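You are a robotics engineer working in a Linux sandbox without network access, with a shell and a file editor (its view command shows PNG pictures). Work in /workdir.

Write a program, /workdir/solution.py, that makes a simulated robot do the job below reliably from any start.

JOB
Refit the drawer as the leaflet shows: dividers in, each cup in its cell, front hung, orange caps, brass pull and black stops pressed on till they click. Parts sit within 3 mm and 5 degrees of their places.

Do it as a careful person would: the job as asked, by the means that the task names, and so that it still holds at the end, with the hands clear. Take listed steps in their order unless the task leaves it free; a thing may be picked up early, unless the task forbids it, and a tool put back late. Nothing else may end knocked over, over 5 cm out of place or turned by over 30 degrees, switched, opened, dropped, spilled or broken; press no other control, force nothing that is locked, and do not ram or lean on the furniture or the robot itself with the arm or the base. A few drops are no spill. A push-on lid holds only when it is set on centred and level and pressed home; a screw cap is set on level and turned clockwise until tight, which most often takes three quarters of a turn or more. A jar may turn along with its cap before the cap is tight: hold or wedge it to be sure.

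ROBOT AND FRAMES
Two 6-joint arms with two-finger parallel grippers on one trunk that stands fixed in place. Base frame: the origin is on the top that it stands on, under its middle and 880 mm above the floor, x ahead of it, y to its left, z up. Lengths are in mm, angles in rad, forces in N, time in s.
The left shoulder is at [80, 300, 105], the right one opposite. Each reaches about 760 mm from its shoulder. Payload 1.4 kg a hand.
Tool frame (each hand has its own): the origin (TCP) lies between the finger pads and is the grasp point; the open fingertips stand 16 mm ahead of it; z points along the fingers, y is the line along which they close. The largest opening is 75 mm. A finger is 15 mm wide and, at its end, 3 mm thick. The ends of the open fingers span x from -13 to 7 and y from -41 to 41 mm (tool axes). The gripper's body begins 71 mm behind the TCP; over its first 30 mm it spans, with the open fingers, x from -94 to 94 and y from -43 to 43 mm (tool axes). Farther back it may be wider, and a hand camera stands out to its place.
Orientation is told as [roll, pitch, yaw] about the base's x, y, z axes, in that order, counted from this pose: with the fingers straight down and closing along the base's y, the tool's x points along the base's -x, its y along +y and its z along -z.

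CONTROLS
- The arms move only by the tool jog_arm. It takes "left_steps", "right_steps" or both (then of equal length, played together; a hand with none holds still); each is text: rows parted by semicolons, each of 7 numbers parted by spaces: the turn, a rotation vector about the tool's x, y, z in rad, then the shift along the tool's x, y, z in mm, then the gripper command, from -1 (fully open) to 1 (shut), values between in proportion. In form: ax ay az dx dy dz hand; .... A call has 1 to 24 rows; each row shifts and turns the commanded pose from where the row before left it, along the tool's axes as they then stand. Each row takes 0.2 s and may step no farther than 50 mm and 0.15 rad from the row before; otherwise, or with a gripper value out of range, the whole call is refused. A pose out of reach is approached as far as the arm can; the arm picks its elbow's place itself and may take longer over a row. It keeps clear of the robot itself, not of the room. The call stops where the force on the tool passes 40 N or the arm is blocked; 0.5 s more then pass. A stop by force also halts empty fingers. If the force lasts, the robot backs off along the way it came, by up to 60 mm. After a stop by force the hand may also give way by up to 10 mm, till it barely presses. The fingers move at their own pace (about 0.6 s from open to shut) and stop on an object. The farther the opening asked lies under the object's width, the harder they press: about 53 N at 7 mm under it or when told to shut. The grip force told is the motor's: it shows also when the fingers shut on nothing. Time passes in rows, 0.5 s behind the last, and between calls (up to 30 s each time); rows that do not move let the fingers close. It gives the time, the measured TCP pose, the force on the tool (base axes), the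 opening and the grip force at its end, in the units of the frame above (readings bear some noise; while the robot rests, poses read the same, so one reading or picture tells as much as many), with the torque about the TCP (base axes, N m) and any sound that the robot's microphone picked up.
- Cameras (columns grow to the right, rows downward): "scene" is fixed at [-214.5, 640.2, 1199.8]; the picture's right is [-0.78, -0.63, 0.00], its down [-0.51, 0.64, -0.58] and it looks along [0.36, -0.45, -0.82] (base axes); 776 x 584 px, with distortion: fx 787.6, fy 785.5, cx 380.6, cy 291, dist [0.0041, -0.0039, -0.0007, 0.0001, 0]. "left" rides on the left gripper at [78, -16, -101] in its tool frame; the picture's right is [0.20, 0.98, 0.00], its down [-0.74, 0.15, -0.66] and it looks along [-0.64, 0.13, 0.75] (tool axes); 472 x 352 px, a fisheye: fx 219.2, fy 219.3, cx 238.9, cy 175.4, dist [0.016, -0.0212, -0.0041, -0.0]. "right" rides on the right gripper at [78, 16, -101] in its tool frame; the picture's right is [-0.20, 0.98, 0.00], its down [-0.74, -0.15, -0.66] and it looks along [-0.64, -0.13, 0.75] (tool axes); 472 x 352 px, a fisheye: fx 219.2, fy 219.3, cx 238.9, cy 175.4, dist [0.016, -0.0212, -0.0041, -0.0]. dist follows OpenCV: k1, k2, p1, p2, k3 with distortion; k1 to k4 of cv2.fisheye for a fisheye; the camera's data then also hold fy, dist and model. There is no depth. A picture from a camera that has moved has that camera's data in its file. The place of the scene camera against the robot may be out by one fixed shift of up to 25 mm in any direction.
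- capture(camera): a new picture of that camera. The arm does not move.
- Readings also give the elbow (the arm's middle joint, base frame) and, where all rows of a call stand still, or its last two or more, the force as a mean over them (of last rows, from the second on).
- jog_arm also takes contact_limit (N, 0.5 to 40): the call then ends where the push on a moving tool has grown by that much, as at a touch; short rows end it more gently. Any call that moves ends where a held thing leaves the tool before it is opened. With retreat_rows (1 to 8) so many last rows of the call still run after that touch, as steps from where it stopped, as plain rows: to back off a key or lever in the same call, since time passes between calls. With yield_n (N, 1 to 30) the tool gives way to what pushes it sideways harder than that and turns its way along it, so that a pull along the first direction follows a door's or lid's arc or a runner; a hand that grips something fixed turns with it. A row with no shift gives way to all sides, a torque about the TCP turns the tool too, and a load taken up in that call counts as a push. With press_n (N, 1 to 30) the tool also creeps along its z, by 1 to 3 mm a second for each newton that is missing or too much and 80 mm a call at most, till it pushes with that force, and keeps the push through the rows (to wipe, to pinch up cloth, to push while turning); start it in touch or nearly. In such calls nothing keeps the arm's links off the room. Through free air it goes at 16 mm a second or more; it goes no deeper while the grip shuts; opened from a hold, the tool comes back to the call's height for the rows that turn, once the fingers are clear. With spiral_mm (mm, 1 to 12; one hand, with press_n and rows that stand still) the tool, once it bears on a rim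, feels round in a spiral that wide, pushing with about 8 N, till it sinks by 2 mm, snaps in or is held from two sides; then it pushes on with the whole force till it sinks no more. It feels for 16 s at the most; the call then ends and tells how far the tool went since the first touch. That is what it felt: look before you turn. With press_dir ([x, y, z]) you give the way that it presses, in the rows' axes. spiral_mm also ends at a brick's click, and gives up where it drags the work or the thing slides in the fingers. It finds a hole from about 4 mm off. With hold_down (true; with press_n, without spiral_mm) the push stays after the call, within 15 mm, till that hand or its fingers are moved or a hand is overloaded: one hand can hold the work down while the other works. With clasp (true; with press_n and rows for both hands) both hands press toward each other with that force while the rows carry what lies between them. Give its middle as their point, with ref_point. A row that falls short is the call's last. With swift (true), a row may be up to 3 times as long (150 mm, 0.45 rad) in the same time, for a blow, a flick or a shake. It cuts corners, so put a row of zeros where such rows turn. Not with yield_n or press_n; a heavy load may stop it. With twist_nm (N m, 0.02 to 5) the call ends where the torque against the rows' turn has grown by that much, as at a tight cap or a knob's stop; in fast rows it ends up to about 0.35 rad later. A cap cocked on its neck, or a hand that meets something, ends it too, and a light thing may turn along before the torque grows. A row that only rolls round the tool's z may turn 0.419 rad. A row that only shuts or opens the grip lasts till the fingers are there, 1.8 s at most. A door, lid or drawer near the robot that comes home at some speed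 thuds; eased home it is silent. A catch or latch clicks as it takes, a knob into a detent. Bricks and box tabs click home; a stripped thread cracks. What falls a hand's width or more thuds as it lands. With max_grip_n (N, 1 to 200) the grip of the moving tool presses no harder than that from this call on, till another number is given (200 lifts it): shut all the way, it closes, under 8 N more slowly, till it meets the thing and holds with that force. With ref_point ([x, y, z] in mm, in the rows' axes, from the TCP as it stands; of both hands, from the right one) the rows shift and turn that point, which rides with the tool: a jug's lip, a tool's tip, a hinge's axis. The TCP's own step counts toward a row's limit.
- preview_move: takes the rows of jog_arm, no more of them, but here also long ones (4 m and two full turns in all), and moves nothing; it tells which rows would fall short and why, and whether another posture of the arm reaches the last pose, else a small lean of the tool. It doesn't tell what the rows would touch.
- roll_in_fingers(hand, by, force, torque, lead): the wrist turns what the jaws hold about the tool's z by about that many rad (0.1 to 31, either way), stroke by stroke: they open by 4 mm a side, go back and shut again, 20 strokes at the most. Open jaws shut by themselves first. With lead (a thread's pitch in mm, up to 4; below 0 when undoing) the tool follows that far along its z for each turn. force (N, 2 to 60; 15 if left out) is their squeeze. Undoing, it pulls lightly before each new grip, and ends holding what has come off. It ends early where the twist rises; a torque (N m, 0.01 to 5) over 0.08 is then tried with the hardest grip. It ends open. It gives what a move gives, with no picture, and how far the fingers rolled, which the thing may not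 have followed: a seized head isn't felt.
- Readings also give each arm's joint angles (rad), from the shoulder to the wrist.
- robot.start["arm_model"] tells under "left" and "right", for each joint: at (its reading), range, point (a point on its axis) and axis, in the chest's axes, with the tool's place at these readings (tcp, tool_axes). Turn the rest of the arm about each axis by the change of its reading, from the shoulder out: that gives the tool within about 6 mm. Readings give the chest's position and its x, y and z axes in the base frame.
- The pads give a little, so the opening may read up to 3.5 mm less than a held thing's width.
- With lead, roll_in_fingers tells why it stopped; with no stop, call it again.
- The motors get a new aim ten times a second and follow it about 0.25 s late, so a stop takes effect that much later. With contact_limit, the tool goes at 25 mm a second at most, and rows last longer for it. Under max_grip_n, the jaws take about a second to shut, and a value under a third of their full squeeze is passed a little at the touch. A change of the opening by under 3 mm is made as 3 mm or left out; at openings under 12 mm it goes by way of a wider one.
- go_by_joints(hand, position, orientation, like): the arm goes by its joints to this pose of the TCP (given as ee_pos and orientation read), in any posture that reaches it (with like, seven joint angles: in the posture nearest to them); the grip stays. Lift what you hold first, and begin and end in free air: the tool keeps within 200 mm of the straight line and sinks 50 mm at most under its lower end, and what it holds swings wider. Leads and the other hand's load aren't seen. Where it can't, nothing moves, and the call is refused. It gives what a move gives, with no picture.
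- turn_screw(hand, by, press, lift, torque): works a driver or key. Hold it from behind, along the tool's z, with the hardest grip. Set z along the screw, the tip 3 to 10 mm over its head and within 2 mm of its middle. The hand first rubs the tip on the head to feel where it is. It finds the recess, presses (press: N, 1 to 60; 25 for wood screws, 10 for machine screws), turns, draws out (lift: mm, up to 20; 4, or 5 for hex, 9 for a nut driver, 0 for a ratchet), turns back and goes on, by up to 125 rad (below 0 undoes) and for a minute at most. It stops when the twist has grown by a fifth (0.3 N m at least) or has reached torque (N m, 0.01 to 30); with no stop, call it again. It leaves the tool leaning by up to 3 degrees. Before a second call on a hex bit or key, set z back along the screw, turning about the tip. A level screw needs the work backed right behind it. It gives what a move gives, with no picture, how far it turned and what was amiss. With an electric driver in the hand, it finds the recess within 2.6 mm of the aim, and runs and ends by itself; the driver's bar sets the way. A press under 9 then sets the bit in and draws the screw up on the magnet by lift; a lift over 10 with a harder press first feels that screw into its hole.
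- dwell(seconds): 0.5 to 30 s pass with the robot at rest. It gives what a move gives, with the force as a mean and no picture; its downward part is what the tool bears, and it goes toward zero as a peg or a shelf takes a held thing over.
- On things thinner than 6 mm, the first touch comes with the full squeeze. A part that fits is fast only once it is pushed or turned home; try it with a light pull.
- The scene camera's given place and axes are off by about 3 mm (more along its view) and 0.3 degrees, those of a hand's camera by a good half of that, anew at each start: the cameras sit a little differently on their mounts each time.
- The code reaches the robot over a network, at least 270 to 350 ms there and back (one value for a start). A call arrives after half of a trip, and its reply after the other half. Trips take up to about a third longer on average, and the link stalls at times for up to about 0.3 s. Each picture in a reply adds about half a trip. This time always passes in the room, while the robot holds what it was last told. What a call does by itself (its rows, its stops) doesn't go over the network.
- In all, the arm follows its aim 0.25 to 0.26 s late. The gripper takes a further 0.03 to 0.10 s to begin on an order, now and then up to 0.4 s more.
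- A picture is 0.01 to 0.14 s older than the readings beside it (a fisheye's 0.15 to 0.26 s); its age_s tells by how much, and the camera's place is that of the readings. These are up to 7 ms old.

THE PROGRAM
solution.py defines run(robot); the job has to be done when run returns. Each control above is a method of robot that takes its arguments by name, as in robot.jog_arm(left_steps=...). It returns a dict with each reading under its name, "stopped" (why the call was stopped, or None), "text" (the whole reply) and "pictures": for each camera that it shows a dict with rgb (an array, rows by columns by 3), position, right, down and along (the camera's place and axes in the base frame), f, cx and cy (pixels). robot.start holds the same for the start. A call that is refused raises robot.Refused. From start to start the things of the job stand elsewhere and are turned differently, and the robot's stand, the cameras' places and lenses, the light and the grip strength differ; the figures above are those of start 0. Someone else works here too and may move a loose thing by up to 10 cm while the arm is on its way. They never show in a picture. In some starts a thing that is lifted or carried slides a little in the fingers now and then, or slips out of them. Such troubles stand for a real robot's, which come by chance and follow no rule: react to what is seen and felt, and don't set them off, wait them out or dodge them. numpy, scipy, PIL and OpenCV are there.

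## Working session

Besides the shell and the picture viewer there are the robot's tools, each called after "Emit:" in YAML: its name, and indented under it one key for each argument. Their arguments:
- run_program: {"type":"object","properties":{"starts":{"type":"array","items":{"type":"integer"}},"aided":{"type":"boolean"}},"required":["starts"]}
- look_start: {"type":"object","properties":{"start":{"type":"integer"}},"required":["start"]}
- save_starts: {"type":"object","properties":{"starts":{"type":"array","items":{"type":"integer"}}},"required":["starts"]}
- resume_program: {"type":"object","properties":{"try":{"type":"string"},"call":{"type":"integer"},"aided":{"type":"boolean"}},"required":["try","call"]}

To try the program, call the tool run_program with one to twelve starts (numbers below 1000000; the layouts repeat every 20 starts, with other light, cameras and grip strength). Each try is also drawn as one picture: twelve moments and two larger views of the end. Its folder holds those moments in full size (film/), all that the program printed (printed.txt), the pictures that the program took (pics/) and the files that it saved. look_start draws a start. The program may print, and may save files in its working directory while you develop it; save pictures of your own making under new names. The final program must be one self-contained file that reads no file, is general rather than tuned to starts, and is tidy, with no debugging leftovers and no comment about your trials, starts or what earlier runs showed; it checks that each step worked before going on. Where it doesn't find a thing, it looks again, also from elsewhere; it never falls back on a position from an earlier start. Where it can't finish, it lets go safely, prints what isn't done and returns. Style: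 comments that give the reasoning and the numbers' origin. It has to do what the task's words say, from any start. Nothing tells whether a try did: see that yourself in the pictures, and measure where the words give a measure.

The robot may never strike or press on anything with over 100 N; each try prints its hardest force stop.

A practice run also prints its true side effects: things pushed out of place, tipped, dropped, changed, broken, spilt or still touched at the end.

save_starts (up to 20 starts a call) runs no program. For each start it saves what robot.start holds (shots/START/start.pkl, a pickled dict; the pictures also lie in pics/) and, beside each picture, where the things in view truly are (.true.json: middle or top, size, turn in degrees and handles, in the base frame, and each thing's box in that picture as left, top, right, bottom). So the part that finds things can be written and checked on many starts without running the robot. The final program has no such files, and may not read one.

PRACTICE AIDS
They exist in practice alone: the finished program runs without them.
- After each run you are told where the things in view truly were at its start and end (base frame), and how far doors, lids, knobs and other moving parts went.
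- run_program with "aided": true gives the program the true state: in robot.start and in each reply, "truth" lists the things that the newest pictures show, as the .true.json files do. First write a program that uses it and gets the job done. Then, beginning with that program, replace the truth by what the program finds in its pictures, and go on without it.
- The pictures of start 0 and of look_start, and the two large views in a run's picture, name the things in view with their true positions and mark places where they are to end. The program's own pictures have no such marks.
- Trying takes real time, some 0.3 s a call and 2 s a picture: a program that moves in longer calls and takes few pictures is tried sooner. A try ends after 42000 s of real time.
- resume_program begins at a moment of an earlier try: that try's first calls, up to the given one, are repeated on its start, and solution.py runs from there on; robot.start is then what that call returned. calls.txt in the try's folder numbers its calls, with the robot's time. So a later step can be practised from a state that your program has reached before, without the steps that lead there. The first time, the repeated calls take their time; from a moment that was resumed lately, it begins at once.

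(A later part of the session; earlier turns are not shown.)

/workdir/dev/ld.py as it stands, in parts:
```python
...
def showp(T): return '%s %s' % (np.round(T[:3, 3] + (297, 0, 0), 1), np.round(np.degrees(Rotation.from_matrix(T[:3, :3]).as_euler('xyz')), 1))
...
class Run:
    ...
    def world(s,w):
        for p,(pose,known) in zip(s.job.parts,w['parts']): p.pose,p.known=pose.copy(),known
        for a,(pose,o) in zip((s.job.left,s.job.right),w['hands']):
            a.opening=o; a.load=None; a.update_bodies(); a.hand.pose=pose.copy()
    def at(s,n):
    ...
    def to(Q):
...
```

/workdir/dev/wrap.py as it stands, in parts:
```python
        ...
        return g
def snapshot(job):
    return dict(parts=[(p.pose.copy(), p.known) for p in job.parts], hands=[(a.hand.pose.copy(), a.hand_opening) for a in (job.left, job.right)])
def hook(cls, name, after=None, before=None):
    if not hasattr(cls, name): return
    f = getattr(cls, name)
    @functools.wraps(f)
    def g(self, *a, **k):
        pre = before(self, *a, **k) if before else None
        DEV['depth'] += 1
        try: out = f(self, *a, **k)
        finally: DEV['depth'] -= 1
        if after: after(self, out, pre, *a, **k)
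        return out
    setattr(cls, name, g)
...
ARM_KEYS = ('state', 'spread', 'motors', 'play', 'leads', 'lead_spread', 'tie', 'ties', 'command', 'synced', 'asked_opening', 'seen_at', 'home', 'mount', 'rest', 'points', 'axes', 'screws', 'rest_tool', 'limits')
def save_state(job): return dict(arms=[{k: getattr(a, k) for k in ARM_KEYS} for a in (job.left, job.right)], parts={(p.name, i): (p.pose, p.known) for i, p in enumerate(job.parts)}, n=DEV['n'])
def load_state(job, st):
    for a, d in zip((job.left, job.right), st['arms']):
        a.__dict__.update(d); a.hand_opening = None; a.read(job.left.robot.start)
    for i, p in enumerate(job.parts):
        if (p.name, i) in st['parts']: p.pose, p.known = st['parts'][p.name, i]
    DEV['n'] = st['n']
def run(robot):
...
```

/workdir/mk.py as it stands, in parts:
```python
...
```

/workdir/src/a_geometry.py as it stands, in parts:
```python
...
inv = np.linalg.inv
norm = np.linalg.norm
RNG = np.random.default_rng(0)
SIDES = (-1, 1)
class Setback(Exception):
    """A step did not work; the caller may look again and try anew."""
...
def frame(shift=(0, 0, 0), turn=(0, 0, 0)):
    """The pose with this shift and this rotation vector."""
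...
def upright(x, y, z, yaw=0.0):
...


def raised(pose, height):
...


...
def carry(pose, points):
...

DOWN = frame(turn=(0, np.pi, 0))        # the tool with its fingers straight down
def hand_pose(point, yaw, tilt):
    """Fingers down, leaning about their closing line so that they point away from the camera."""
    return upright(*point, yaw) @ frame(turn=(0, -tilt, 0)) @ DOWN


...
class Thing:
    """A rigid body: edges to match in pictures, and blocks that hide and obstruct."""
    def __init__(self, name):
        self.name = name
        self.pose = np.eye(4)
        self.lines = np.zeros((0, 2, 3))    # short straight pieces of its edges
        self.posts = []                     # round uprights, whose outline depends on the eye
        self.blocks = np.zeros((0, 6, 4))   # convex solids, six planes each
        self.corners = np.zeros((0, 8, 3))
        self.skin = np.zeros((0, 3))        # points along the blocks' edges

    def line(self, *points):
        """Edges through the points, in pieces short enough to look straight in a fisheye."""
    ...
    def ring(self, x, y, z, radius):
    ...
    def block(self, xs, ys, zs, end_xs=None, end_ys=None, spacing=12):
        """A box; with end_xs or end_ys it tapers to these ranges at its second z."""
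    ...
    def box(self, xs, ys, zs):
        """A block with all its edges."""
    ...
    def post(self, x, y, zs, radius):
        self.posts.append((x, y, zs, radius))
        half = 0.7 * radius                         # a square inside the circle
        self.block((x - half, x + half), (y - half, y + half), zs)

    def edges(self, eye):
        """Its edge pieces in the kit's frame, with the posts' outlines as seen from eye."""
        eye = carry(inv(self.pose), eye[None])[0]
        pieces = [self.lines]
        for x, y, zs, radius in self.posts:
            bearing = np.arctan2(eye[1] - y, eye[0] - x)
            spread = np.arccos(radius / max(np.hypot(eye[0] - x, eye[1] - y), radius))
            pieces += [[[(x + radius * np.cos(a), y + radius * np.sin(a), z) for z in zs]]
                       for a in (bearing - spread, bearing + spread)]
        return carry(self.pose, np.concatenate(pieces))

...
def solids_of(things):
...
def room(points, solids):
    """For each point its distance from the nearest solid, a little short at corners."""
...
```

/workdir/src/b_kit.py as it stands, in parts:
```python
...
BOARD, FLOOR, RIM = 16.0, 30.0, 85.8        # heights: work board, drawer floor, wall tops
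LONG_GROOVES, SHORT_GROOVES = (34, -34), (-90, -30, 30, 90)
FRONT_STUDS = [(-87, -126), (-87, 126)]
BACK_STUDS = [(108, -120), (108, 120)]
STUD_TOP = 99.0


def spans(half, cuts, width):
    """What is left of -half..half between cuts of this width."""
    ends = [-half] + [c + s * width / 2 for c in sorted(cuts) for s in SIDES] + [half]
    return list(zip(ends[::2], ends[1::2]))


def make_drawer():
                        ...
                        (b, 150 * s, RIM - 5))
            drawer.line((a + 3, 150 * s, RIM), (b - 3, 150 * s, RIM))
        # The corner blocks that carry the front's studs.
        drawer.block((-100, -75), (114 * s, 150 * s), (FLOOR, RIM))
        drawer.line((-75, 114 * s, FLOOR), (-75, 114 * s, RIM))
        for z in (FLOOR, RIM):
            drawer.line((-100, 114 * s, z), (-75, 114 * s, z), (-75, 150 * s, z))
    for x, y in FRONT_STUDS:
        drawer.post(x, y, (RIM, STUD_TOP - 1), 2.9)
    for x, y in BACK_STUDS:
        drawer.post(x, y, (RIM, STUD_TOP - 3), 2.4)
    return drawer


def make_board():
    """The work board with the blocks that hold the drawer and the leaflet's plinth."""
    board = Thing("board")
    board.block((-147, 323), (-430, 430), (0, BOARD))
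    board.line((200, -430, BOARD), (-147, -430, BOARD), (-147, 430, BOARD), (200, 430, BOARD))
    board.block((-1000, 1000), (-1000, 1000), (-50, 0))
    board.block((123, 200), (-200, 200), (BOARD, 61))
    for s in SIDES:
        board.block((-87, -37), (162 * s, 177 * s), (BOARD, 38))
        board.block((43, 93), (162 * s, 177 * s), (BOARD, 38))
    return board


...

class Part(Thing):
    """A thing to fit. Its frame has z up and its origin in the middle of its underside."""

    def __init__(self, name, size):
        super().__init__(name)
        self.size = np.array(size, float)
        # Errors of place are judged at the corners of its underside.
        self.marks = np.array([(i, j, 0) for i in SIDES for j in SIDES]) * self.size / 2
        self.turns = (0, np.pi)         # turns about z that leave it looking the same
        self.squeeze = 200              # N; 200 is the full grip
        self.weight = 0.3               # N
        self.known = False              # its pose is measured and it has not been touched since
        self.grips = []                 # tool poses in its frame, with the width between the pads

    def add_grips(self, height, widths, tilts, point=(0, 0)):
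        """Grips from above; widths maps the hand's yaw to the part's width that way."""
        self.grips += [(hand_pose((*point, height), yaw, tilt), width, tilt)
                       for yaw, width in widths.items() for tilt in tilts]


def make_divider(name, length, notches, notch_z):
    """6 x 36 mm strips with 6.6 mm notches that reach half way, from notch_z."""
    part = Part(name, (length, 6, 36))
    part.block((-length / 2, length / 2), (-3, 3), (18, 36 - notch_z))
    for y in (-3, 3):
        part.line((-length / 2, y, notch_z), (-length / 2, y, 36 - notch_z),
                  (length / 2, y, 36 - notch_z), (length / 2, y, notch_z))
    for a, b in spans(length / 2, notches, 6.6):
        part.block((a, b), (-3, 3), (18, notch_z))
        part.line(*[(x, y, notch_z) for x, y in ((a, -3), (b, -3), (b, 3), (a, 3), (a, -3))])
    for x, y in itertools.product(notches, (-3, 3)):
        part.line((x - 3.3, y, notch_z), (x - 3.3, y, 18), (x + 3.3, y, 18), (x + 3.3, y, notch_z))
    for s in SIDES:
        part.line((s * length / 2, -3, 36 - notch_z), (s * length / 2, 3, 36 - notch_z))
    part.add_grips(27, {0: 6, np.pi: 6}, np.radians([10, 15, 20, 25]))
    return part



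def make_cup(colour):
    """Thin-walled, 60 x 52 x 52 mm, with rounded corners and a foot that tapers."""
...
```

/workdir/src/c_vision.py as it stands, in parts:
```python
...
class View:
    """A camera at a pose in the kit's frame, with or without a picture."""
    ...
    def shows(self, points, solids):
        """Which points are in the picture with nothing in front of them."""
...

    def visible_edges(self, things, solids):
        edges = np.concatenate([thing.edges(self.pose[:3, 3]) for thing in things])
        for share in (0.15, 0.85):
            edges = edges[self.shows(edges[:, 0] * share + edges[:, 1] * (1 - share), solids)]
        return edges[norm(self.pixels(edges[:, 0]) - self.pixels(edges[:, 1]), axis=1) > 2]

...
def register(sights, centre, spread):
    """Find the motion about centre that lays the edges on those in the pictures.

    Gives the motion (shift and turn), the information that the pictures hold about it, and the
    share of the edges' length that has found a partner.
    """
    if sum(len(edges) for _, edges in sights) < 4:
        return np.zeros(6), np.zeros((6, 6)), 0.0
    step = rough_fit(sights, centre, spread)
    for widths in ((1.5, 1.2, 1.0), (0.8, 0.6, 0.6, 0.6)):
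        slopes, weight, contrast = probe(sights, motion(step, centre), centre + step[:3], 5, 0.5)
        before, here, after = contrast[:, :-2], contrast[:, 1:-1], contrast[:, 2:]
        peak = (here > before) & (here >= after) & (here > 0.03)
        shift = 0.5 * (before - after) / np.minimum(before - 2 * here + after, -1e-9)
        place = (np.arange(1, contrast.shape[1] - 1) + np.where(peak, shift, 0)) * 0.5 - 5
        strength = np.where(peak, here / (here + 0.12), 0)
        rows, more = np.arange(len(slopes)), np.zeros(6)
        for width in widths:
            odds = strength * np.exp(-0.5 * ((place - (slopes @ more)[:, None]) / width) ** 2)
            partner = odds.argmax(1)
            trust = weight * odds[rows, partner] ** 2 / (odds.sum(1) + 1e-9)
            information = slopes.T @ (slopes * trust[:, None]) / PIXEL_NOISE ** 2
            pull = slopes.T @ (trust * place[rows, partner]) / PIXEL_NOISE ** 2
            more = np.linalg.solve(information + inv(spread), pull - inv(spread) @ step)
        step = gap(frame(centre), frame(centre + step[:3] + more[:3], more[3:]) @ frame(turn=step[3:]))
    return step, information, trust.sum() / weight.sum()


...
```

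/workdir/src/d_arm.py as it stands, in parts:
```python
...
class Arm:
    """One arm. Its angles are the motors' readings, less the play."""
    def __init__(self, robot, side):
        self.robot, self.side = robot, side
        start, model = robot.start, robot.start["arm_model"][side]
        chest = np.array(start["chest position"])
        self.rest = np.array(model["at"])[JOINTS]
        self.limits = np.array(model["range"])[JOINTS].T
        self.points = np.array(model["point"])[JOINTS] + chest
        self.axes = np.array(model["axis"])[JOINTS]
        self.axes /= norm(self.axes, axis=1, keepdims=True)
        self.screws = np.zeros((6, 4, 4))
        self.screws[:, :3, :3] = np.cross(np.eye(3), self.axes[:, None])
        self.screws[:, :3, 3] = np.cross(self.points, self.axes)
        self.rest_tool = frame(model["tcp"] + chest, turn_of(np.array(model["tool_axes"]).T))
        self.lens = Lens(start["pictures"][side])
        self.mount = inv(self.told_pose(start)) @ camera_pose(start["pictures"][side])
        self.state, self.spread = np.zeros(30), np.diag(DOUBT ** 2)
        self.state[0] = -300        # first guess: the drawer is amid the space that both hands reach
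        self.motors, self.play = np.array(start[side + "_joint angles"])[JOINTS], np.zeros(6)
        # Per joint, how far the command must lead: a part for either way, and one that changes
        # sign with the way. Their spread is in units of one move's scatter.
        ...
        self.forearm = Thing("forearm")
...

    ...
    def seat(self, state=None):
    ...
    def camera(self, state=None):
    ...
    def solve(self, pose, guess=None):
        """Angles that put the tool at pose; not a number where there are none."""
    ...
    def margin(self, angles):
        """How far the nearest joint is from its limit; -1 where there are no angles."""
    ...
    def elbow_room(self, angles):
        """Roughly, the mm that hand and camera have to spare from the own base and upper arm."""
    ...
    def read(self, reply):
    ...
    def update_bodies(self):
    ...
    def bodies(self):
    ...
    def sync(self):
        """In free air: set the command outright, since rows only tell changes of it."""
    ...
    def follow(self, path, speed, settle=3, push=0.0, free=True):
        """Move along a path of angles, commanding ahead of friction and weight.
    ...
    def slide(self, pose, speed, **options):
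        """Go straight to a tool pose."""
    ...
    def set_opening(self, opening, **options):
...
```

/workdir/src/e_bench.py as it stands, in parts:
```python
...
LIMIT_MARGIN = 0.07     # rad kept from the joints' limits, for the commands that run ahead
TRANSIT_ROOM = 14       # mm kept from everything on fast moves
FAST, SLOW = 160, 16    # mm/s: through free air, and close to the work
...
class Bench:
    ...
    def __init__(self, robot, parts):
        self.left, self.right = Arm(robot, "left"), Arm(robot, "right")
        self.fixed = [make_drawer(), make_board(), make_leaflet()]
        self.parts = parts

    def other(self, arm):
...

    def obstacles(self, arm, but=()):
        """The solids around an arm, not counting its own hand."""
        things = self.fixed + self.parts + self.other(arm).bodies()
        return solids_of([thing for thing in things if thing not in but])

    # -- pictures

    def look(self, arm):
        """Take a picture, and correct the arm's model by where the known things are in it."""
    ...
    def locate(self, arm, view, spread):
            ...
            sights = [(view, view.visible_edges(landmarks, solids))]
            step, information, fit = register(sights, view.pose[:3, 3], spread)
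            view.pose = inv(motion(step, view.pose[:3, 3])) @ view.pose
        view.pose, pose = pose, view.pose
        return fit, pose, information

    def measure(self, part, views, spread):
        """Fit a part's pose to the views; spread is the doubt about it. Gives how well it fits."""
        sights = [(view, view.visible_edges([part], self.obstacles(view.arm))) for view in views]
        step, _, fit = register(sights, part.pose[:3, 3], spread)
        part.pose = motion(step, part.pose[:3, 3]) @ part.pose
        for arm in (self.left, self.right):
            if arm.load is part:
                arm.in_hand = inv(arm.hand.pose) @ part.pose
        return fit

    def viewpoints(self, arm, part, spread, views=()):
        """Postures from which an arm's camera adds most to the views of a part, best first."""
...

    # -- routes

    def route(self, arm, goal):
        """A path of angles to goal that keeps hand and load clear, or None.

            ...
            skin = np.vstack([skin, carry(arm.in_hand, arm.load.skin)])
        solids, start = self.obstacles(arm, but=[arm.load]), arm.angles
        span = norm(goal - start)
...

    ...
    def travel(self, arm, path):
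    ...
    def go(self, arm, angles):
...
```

View /workdir/v/a.png

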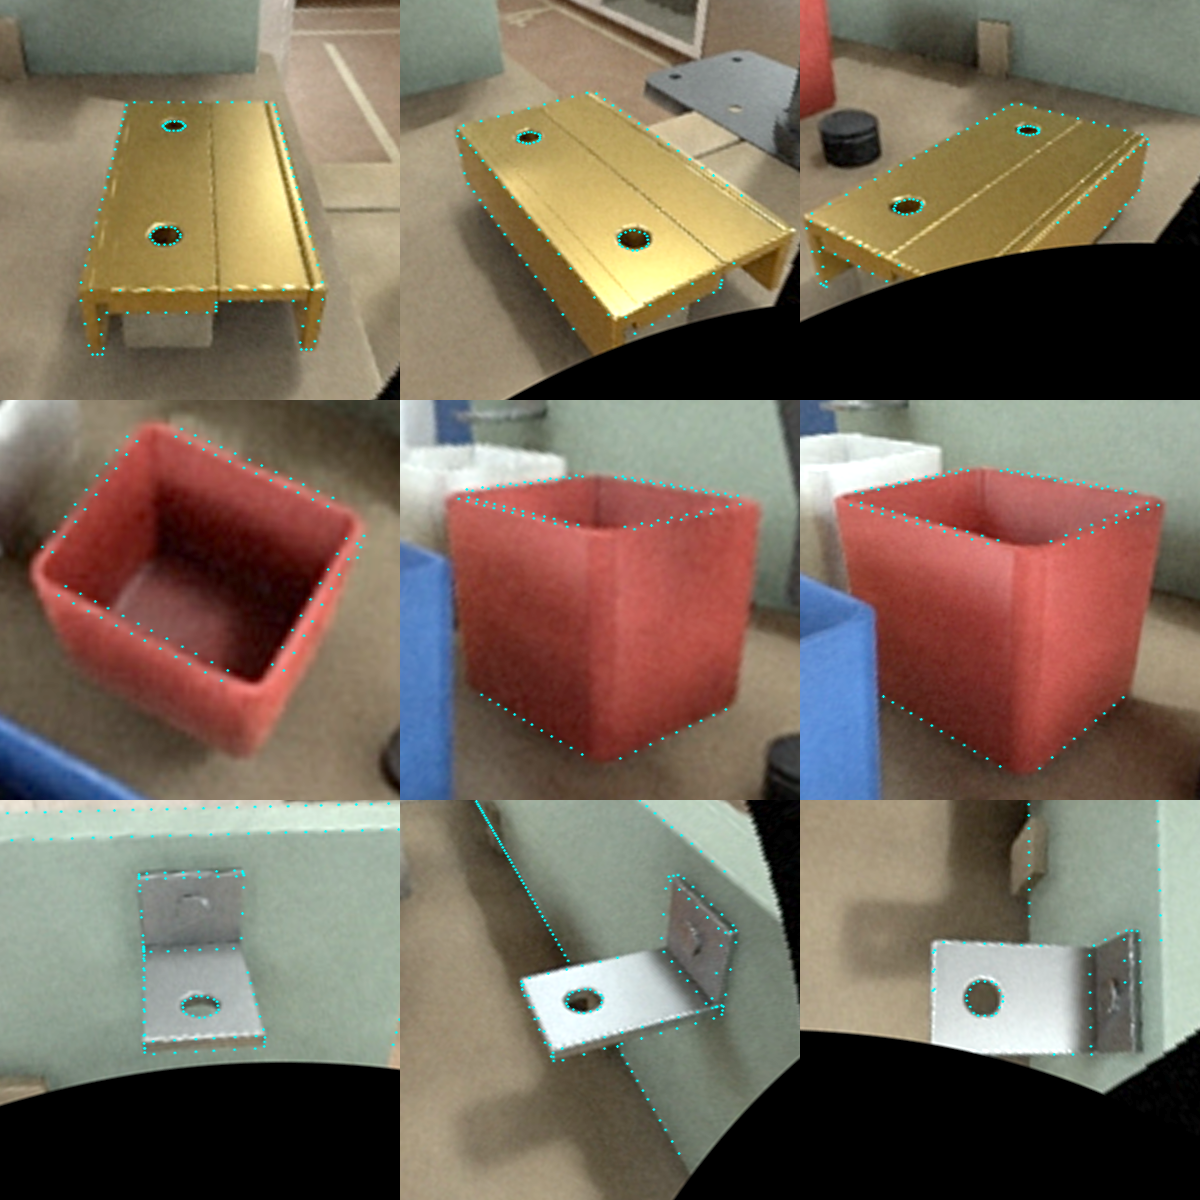

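```bash
cd /workdir && python3 - <<'E'
import re
s=open('src/a_geometry.py').read()
s=s.replace('''    return upright(*point, yaw) @ frame(turn=(0, -tilt, 0)) @ DOWN
''','''    return (frame(point, np.multiply.outer(yaw, (0, 0, 1)))
            @ frame(turn=np.multiply.outer(tilt, (0, -1, 0))) @ DOWN)
''')
s=s.replace('''        self.posts = []                     # round uprights, whose outline depends on the eye''','''        self.posts = []                     # round uprights (ends, radius): their outline depends on the eye''')
s=s.replace('''        self.posts.append((x, y, zs, radius))
''','''        self.posts.append((np.array([(x, y, z) for z in zs]), radius))
''')
old=s[s.index("        for x, y, zs, radius in self.posts:"):s.index("        return carry(self.pose, np.concatenate(pieces))")]
s=s.replace(old,'''        for ends, radius in self.posts:
            x, y, _ = eye - ends.mean(0)
            spread = np.arccos(radius / max(np.hypot(x, y), radius))
            pieces += [[ends + (radius * np.cos(a), radius * np.sin(a), 0)]
                       for a in np.arctan2(y, x) + (-spread, spread) * np.ones(2)]
''')
s=s.replace("for a in np.arctan2(y, x) + (-spread, spread) * np.ones(2)]","for a in np.arctan2(y, x) + np.array([-spread, spread])]")
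open('src/a_geometry.py','w').write(s)

s=open('src/b_kit.py').read()
s=s.replace('''STUD_TOP = 99.0
''','''FRONT_STUD_TOP, BACK_STUD_TOP = 99.0, 95.0
''')
s=s.replace('''        drawer.post(x, y, (RIM, STUD_TOP - 1), 2.9)''','''        drawer.post(x, y, (RIM, FRONT_STUD_TOP - 2), 2.9)''').replace('''drawer.post(x, y, (RIM, STUD_TOP - 3), 2.4)''','''drawer.post(x, y, (RIM, BACK_STUD_TOP - 2), 2.9)''')
s=s.replace('''        board.block((43, 93), (162 * s, 177 * s), (BOARD, 38))
''','''        board.block((43, 93), (162 * s, 177 * s), (BOARD, 38))
        board.block((-122, -112), (85 * s, 135 * s), (BOARD, 25))
''')
s=s[:s.index("class Part(Thing):")]+'''class Part(Thing):
    """A thing to fit. Its frame has z up and its origin in the middle of its underside."""

    def __init__(self, name, size, colour):
        super().__init__(name)
        self.size, self.colour = np.array(size, float), COLOURS[colour]
        # Errors of place are judged at its marks, and its colour at its patches.
        self.marks = np.array([(i, j, 0) for i in SIDES for j in SIDES]) * self.size / 2
        self.patches = np.vstack([self.marks * share for share in (0, 0.25, 0.5)]) + (0, 0, size[2])
        self.turns = (0, np.pi)         # turns about z that leave it looking the same
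        self.squeeze = 200              # N; 200 is the full grip
        self.weight = 0.3               # N
        self.stands = (0,)              # how far above the board it may be stored
        self.holders = Thing("holders")     # what it is stored in, which stays behind
        self.movable = False            # it stands free, so that someone may shift it
        self.push_fit = False
        self.grips = []                 # tool pose in its frame, width between the pads, tilt
        self.found = False              # its pose is known well enough to keep clear of it
        self.known = False              # its pose is measured and it has not been touched since
        self.placed = False

    def add_grips(self, height, ahead, widths, tilts):
        """Grips from above. The point of the pads that is so far ahead of the tool's origin
        comes to this height; widths maps the hand's yaw to the part's width that way."""
        self.grips += [(hand_pose((0, 0, height), yaw, tilt) @ frame((0, 0, -ahead)), width, tilt)
                       for yaw, width in widths.items() for tilt in tilts]


def make_divider(name, length, notches, notch_z):
    """6 x 36 mm strips with 6.6 mm notches that reach half way, from notch_z."""
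    part = Part(name, (length, 6, 36), "walnut")
    part.block((-length / 2, length / 2), (-3, 3), (18, 36 - notch_z))
    for y in (-3, 3):
        part.line((-length / 2, y, notch_z), (-length / 2, y, 36 - notch_z),
                  (length / 2, y, 36 - notch_z), (length / 2, y, notch_z))
    for a, b in spans(length / 2, notches, 6.6):
        part.block((a, b), (-3, 3), (18, notch_z))
        part.line(*[(x, y, notch_z) for x, y in ((a, -3), (b, -3), (b, 3), (a, 3), (a, -3))])
    for x, y in itertools.product(notches, (-3, 3)):
        part.line((x - 3.3, y, notch_z), (x - 3.3, y, 18), (x + 3.3, y, 18), (x + 3.3, y, notch_z))
    for s in SIDES:
        part.line((s * length / 2, -3, 36 - notch_z), (s * length / 2, 3, 36 - notch_z))
    part.patches[:, 2] -= 6
    part.add_grips(27, 0, {0: 6, np.pi: 6}, (0.18, 0.26, 0.35, 0.44))
    return part


def make_cup(colour):
    """Thin-walled, with rounded corners; it narrows by 2.8 mm a side toward its foot."""
    part = Part(colour + " cup", (60, 52, 52), colour)
    for x, y in ((30, 22), (26, 26)):
        part.block((2.8 - x, x - 2.8), (2.8 - y, y - 2.8), (0, 51), (-x, x), (-y, y))
    for x, y, z in ((30.3, 26.3, 52), (27.8, 23.8, 52), (27.3, 23.3, 0)):
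        for s in SIDES:
            part.line((4 - x, s * y, z), (x - 4, s * y, z))
            part.line((s * x, 4 - y, z), (s * x, y - 4, z))
    for i, j in itertools.product(SIDES, SIDES):
        ends = np.linspace((23.4 * i, 19.4 * j, 2), (26.2 * i, 22.2 * j, 50), 4)
        part.posts += [(ends[k:k + 2], 4) for k in range(3)]
    part.squeeze, part.movable = 14, True
    # The fingertips stay above the dividers, whose tops are 16 mm under a seated cup's rim.
    part.add_grips(47, 10, {0: 52, np.pi: 52, np.pi / 2: 60, -np.pi / 2: 60}, (0, 0.15, 0.3, 0.45))
    return part


def make_plug(name, colour, diameter, height, bevel):
    """A cap or a stop: round, with a hole from below."""
    part = Part(name, (diameter, diameter, height), colour)
    part.post(0, 0, (0.5, height - bevel), diameter / 2)
    part.ring(0, 0, 0.3, diameter / 2)
    part.ring(0, 0, height - bevel / 2, (diameter - bevel) / 2)
    part.marks = np.array([(0, 0, 0), (0, 0, height)])
    part.turns = np.arange(12) * np.pi / 6
    part.weight, part.movable, part.push_fit = 0.05, True, True
    # The fingertips stay 4 mm above its underside, so that they don't land before it is home.
    part.add_grips(9.5, 11, {yaw: diameter for yaw in part.turns}, (0, 0.15, 0.3))
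    return part


BRACKET_UNDERSIDE, BRACKET_TOP = 56.8, 59.6     # above the front's lower edge


def make_front():
    """The front panel, with two brackets toward x and two pins for the pull."""
    part = Part("front", (18, 360, 85), "sage")
    part.box((-9, 9), (-180, 180), (0, 85))
    for s in SIDES:
        part.box((9, 44), (115 * s, 137 * s), (BRACKET_UNDERSIDE, BRACKET_TOP))
        part.box((9, 11.5), (115 * s, 137 * s), (BRACKET_TOP, 77))
        part.ring(34, 126 * s, BRACKET_TOP, 3.4)
        part.post(0, 22 * s, (85, 91), 2)
        part.holders.block((-15, 15), (86 * s, 104 * s), (0, 26))
    part.turns, part.weight = (0,), 3.0
    # The fingertips stay above the drawer's front wall, which ends 28 mm under the hung front's top.
    part.add_grips(78, 0, {np.pi / 2: 18, -np.pi / 2: 18}, (0, 0.15, 0.3, 0.45))
    return part


PULL_HOLES, PULL_SEAT = 6.8, 10.0       # where its holes are in x, and its seat above its lips' ends


def make_pull():
    """A channel with 2.5 mm lips. Its thick half, with two holes, lies on the front's top edge."""
    part = Part("brass pull", (40.4, 72, 15.6), "brass")
    part.block((-20.2, 20.2), (-36, 36), (13, 15.6))
    part.block((-2.5, 20.2), (-36, 36), (PULL_SEAT, 15.6))
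    profile = [(-20.2, 15.6), (-20.2, 0), (-17.7, 0), (-17.7, 13), (-2.5, 13), (-2.5, PULL_SEAT),
               (17.7, PULL_SEAT), (17.7, 0), (20.2, 0), (20.2, 15.6), (-20.2, 15.6)]
    for s in SIDES:
        part.block((17.7 * s, 20.2 * s), (-36, 36), (0, 13))
        part.line(*[(x, 36 * s, z) for x, z in profile])
        part.ring(PULL_HOLES, 22 * s, 15.6, 2.6)
        for z in (0, 15.6):
            part.line((20.2 * s, -36, z), (20.2 * s, 36, z))
    part.holders.block((-2, 16), (-30, 30), (-6, PULL_SEAT))
    part.turns, part.weight, part.stands, part.push_fit = (0,), 1.0, (6, 0), True
    part.add_grips(8, 9, {np.pi / 2: 40.4, -np.pi / 2: 40.4}, (-0.3, -0.15, 0, 0.15, 0.3))
    return part
'''
s=s.replace('''

def spans(half''','''
# Colours as logarithms of red and of blue over green, and of the brightness against the board's.
COLOURS = dict(red=(1, 0, 0), blue=(-0.6, 0.6, 0), yellow=(0.2, -1, 0), white=(0, 0, 0.5), orange=(0.6, -0.6, 0.3),
               black=(0, 0, -1), brass=(0.2, -0.8, 0.3), sage=(-0.1, -0.1, 0.3), walnut=(0.4, -0.2, -0.3))


def spans(half''')
open('src/b_kit.py','w').write(s)

s=open('src/c_vision.py').read()
s=s.replace('''    Gives the motion (shift and turn), the information that the pictures hold about it, and the
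    share of the edges' length that has found a partner.
    """''','''    Gives the motion (shift and turn), the information that the pictures hold about it, and how
    many edge pieces have found a partner, out of how many.
    """''').replace("return np.zeros(6), np.zeros((6, 6)), 0.0","return np.zeros(6), np.zeros((6, 6)), 0.0, 0.0").replace("return step, information, trust.sum() / weight.sum()","return step, information, trust.sum(), weight.sum()")
open('src/c_vision.py','w').write(s)

s=open('src/e_bench.py').read()
s=s.replace('''            step, information, fit = register(sights, view.pose[:3, 3], spread)
''','''            step, information, matched, total = register(sights, view.pose[:3, 3], spread)
''').replace('''        return fit, pose, information

    def measure''','''        return matched / (total + 10), pose, information     # a few edges fit anywhere

    def measure''').replace('''        step, _, fit = register(sights, part.pose[:3, 3], spread)''','''        step, _, matched, total = register(sights, part.pose[:3, 3], spread)''').replace('''                arm.in_hand = inv(arm.hand.pose) @ part.pose
        return fit''','''                arm.in_hand = inv(arm.hand.pose) @ part.pose
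        return matched / (total + 0.5)''')
s=s.replace('''        things = self.fixed + self.parts + self.other(arm).bodies()
        return solids_of([thing for thing in things if thing not in but])
''','''        things = self.fixed + [part for part in self.parts if part.found] + self.other(arm).bodies()
        return solids_of([thing for thing in things if thing not in but])
''')
old=s[s.index("    def viewpoints("):s.index("    # -- routes")]
new='''    def postures(self, arm, tools, sweep=0):
        """Those of the tool poses that an arm can take in free air, and its angles there.

        The other hand is to have room to go down by sweep.
        """
        angles = arm.solve(tools)
        usable = np.flatnonzero(arm.margin(angles) > LIMIT_MARGIN)
        usable = usable[arm.elbow_room(angles[usable]) > 10]
        skins = carry(tools[usable], arm.hand.skin)
        clear = room(skins, self.no_go(arm)).min(1) > TRANSIT_ROOM + 6
        for height in (0, sweep / 2, sweep):
            clear &= room(skins + (0, 0, height), solids_of(self.other(arm).bodies())).min(1) > 45
        return tools[usable[clear]], angles[usable[clear]]

    def look_from(self, arm, choices):
        """Look from the first of these postures that there is a way to."""
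        for angles in choices[:6]:
            path = self.route(arm, angles)
            if path is not None:
                self.travel(arm, path)
                return self.look(arm)
        raise Setback("the %s arm finds no place to look from" % arm.side)

    def view_of(self, arm, part, spread, views=(), sweep=0):
        """Look at a part from where that adds most to the views of it."""
        count = 3000
        centre = carry(part.pose, part.size[None] * (0, 0, 0.5))[0]
        tools = hand_pose((0, 0, 0), RNG.uniform(-np.pi, np.pi, count), RNG.uniform(-0.3, 0.7, count))
        # The part is to appear beside or below the fingers, 130 to 320 mm away.
        spots = RNG.uniform((-1.1, -0.7, 1), (1.1, 0.4, 1), (count, 3))
        spots *= RNG.uniform(130, 320, (count, 1)) / norm(spots, axis=1, keepdims=True)
        tools[:, :3, 3] = centre - carry(tools @ arm.seat(), spots[:, None])[:, 0]
        # Each arm stays on its own side, so that they never cross.
        tools, angles = self.postures(arm, tools[(tools[:, 1, 3] - centre[1]) * arm.sign > -60], sweep)
        solids = {one: self.obstacles(one) for one in self.arms}

        def told(view, owner):
            slopes, _, weight = view.slopes(view.visible_edges([part], solids[owner]), part.pose[:3, 3])
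            return slopes.T @ (slopes * weight[:, None])

        known, costs = inv(spread) + sum(told(view, view.arm) for view in views), []
        for tool, way in zip(tools, norm(angles - arm.angles, axis=1)):
            doubt = np.diag(inv(known + told(View(arm.lens, tool @ arm.seat(), arm.mask), arm)))
            error = np.sqrt(doubt[:3].sum() + doubt[3:].sum() * (part.size.max() / 3) ** 2)
            costs.append(error * (1 + 0.15 * way))
        return self.look_from(arm, angles[np.argsort(costs)])

    def scout(self, arm, spots, views):
        """Look down on the spots that the views have shown least, from above all parts."""
        count = 500
        points = RNG.uniform((-150, -30, 145), (200, 420, 190), (count, 3)) * (1, arm.sign, 1)
        tools, angles = self.postures(arm, hand_pose(points, RNG.uniform(-np.pi, np.pi, count),
                                                     RNG.uniform(-0.3, 0.4, count)))
        solids, rim = solids_of(self.fixed), self.fixed[0].lines.mean(1)[::4]
        seen, gains = sum(view.detail(spots) * view.shows(spots, solids) for view in views), []
        for tool, way in zip(tools, norm(angles - arm.angles, axis=1)):
            view = View(arm.lens, tool @ arm.seat(), arm.mask)
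            gain = np.sqrt(seen + view.detail(spots) * view.shows(spots, solids)) - np.sqrt(seen)
            # Without the drawer in it, a picture cannot be located.
            gains.append(gain.sum() * min(view.shows(rim, solids).sum() / 30, 1) ** 2 / (1 + 0.1 * way))
        return self.look_from(arm, angles[np.argsort(gains)[::-1]])

'''
s=s.replace(old,new)
s=s.replace('''        self.left, self.right = Arm(robot, "left"), Arm(robot, "right")
''','''        self.arms = self.left, self.right = Arm(robot, "left"), Arm(robot, "right")
''').replace("for arm in (self.left, self.right):","for arm in self.arms:")
s=s.replace('''    # -- pictures
''','''    def no_go(self, arm):
        """The obstacles, and the 100 mm round each part that someone may have shifted."""
        solids = [self.obstacles(arm, but=[arm.load])]
        for part in self.parts:
            if part.found and part.movable and not part.placed and part is not arm.load:
                zone, (x, y, z) = Thing("zone"), part.pose[:3, 3]
                zone.block((x - 130, x + 130), (y - 130, y + 130), (0, z + part.size[2]), spacing=300)
                solids.append(zone.solids())
        return np.concatenate(solids)

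    # -- pictures
''').replace("solids, start = self.obstacles(arm, but=[arm.load]), arm.angles","solids, start = self.no_go(arm), arm.angles")
open('src/e_bench.py','w').write(s)

s=open('src/c_vision.py').read()
s=s.replace('''    def visible_edges(''','''    def detail(self, points):
        """How well it shows level edges at these points: best from 150 mm or less, straight above."""
        rays = self.pose[:3, 3] - points
        distance = norm(rays, axis=-1)
        return np.minimum(150 / distance, 1) * np.maximum(rays[..., 2], 0) / distance

    def visible_edges(''')
open('src/c_vision.py','w').write(s)
s=open('src/d_arm.py').read()
s=s.replace('''        self.robot, self.side = robot, side
''','''        self.robot, self.side, self.sign = robot, side, 1 if side == "left" else -1
''')
open('src/d_arm.py','w').write(s)
E
cat > src/g_job.py <<'E'


# ---------------------------------------------------------------- the job

class Job(Fitter):

    def __init__(self, robot):
        parts = [make_front()]
        parts += [make_divider("long divider", 306, SHORT_GROOVES, 36) for _ in LONG_GROOVES]
        parts += [make_divider("short divider", 206, LONG_GROOVES, 0) for _ in SHORT_GROOVES]
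        parts += [make_cup(colour) for colour in ("red", "blue", "yellow", "white")] + [make_pull()]
        parts += [make_plug("orange cap", "orange", 16, 16, 2) for _ in FRONT_STUDS]
        parts += [make_plug("black stop", "black", 18, 14, 0.6) for _ in BACK_STUDS]
        super().__init__(robot, parts)

    def survey(self):
        views = []
        for arm in self.arms:
            arm.sync()
            arm.set_opening(0)
            arm.slide(raised(arm.tool(), 20), 60)
            arm.follow([arm.solve(hand_pose((0, 190 * arm.sign, 165), -1.4 * arm.sign, 0.1))], FAST)
            views.append(self.look(arm))
            self.go(arm, arm.solve(hand_pose((-20, 70 * arm.sign, 150), -0.3 * arm.sign, 0.15)))
            views.append(self.look(arm))
            arm.home = arm.solve(hand_pose((0, 300 * arm.sign, 160), 0, 0.1))
            spots = np.mgrid[-140:260:25, 190:430:25, 50:51].reshape(3, -1).T * (1., arm.sign, 1)
            for _ in range(4):
                views.append(self.scout(arm, spots, views))
            self.go(arm, arm.home)

    def steps(self):
        yield self.survey


def run(robot):
    job = Job(robot)
    for step in job.steps():
        step()
E
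sed -i 's/def snapshot(job):/def snapshot(job):\n    return dict(parts=[(p.pose.copy(), p.known, p.found, p.placed) for p in job.parts], hands=[(a.hand.pose.copy(), a.hand_opening) for a in (job.left, job.right)], nfixed=len(job.fixed))\ndef _old(job):/' dev/wrap.py
python3 - <<'E'
s=open('/workdir/dev/wrap.py').read()
i=s.index('def _old(job):'); j=s.index('def hook(')
s=s[:i]+s[j:]
s=s.replace("parts={(p.name, i): (p.pose, p.known) for i, p in enumerate(job.parts)}, n=DEV['n'])","parts=[(p.pose, p.known, p.found, p.placed, p.holders.pose if p.holders in job.fixed else None) for p in job.parts], plan=getattr(job, 'plan', None), n=DEV['n'])")
s=s.replace('''    for i, p in enumerate(job.parts):
        if (p.name, i) in st['parts']: p.pose, p.known = st['parts'][p.name, i]
''','''    for p, d in zip(job.parts, st['parts']):
        p.pose, p.known, p.found, p.placed, h = d
        if h is not None: p.holders.pose = h; job.fixed.append(p.holders)
    job.plan = st['plan']
''')
open('/workdir/dev/wrap.py','w').write(s)
s=open('/workdir/dev/ld.py').read()
s=s.replace("for p,(pose,known) in zip(s.job.parts,w['parts']): p.pose,p.known=pose.copy(),known","for p,d in zip(s.job.parts,w['parts']):\n            if len(d)==4: p.pose,p.known,p.found,p.placed=d[0].copy(),*d[1:]")
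open('/workdir/dev/ld.py','w').write(s)
E
python3 mk.py dev 'range(1)' && cat > dev/t.py <<'E'
exec(open('/workdir/dev/ld.py').read())
r=Run('015'); r.at(28); job=r.job; views=[r.view(n) for n in (18,21)]
arm=job.right; arm.opening=0; arm.update_bodies()
def look_from(arm,ch):
    a=ch[0]; print(len(ch),showp(arm.tool(a)@DOWN)); arm.angles=a; return View(arm.lens,arm.camera(),arm.mask)
job.look_from=look_from
spots = np.mgrid[-140:260:25, 190:430:25, 50:51].reshape(3, -1).T * (1., arm.sign, 1)
for k in range(4):
    t=time.time(); views.append(job.scout(arm,spots,views)); print(time.time()-t)
print(sum(v.detail(spots)*v.shows(spots,solids_of(job.fixed)) for v in views).reshape(16,-1).round(1))
E
python3 dev/t.py
```

```text
56 [ 297.1 -346.7  145.7] [-0.   0.8 53.6]
0.10071587562561035
57 [ 334.2 -308.1  166.2] [ 0.  -9.  76.1]
0.1013936996459961
80 [ 362.7 -324.1  157.6] [ 0.  -9.1 58.4]
0.1313493251800537
61 [ 406.4 -288.7  146. ] [ 0.  -1.3 69.6]
0.10207772254943848
[[1.7 1.5 1.7 0.9 0.9 1.  1.1 0.  0.  0. ]
 [1.8 2.  2.2 1.3 1.5 1.1 1.2 0.7 0.  0. ]
 [2.5 2.6 2.8 1.8 2.  1.7 1.3 0.7 0.7 0. ]
 [2.6 2.7 2.9 2.3 2.2 2.3 1.3 0.7 0.8 0.7]
 [2.6 2.8 2.9 2.4 2.6 2.7 2.  0.7 0.7 0.7]
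 [2.6 2.8 3.  3.2 2.6 2.8 2.3 1.4 0.7 0.7]
 [2.5 2.7 2.9 3.1 2.6 2.8 2.9 2.3 0.7 0.7]
 [2.5 2.7 2.9 3.1 3.2 2.2 2.9 2.2 2.2 0.8]
 [2.3 2.5 2.4 2.5 2.6 2.1 2.8 2.8 2.1 2.1]
 [1.6 1.7 2.2 2.4 2.5 3.  2.6 2.7 1.9 1.9]
 [1.5 1.9 2.1 1.8 2.3 2.8 2.9 2.4 2.4 1.7]
 [0.  1.  1.  1.6 2.1 2.6 2.2 2.2 2.2 2.2]
 [0.  0.7 0.9 1.8 1.9 2.3 2.  2.  2.  1.9]
 [0.  0.6 1.3 1.7 2.  2.1 1.8 1.8 1.8 1.7]
 [0.  0.9 1.3 1.5 1.8 1.8 1.6 1.6 1.6 1.6]
 [0.2 0.8 1.1 1.3 1.6 1.6 1.4 1.4 1.4 1.4]]
```

```bash
cd /workdir && sed -i 's/        count = 500$/        count = 2500/' src/e_bench.py && python3 dev/t.py && python3 mk.py dev 'range(1)'
```

```text
354 [ 309.8 -290.4  153.1] [ 0.   0.3 78.6]
0.5920727252960205
349 [ 230.  -324.7  145.3] [  0.  -16.5  71.9]
0.4890320301055908
372 [ 247.2 -285.7  149.1] [ 0.  -4.7 75.6]
0.5212500095367432
356 [ 301.7 -297.2  145.4] [ 0.  -1.6 65. ]
0.49950528144836426
[[1.9 2.1 2.4 2.  2.2 2.4 2.  0.8 0.  0. ]
 [2.  2.3 2.5 2.1 2.4 2.6 2.1 0.8 0.  0. ]
 [2.7 2.9 3.1 2.2 2.4 2.7 2.8 0.8 0.8 0. ]
 [2.7 2.9 3.1 2.6 2.5 2.7 2.9 2.2 0.8 0. ]
 [2.7 2.9 3.1 2.6 2.8 2.9 2.8 2.9 1.4 0.7]
 [2.  2.1 2.7 3.2 2.7 2.8 2.9 2.8 2.  1.3]
 [1.9 2.  2.9 3.1 2.5 2.6 2.7 2.8 2.6 1.8]
 [1.4 1.6 1.7 2.9 3.  2.4 2.5 2.5 2.5 1.8]
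 [1.5 1.5 2.1 2.6 2.8 2.2 2.3 2.3 2.3 2.2]
 [1.3 1.8 1.9 2.4 2.5 2.6 2.1 2.1 2.  2. ]
 [1.2 1.6 2.1 2.2 2.2 2.3 2.3 1.8 1.8 1.8]
 [0.  1.5 1.9 2.  2.  2.  1.6 1.6 1.6 1.6]
 [0.  1.4 1.7 1.8 1.8 1.8 1.4 1.4 1.4 1.4]
 [0.  1.3 1.5 1.6 1.6 1.6 1.3 1.3 1.3 1.3]
 [0.  1.1 1.2 1.4 1.4 1.4 1.1 1.1 1.1 1.1]
 [0.5 1.  1.1 1.3 1.3 1.3 1.  1.  1.  1. ]]
```

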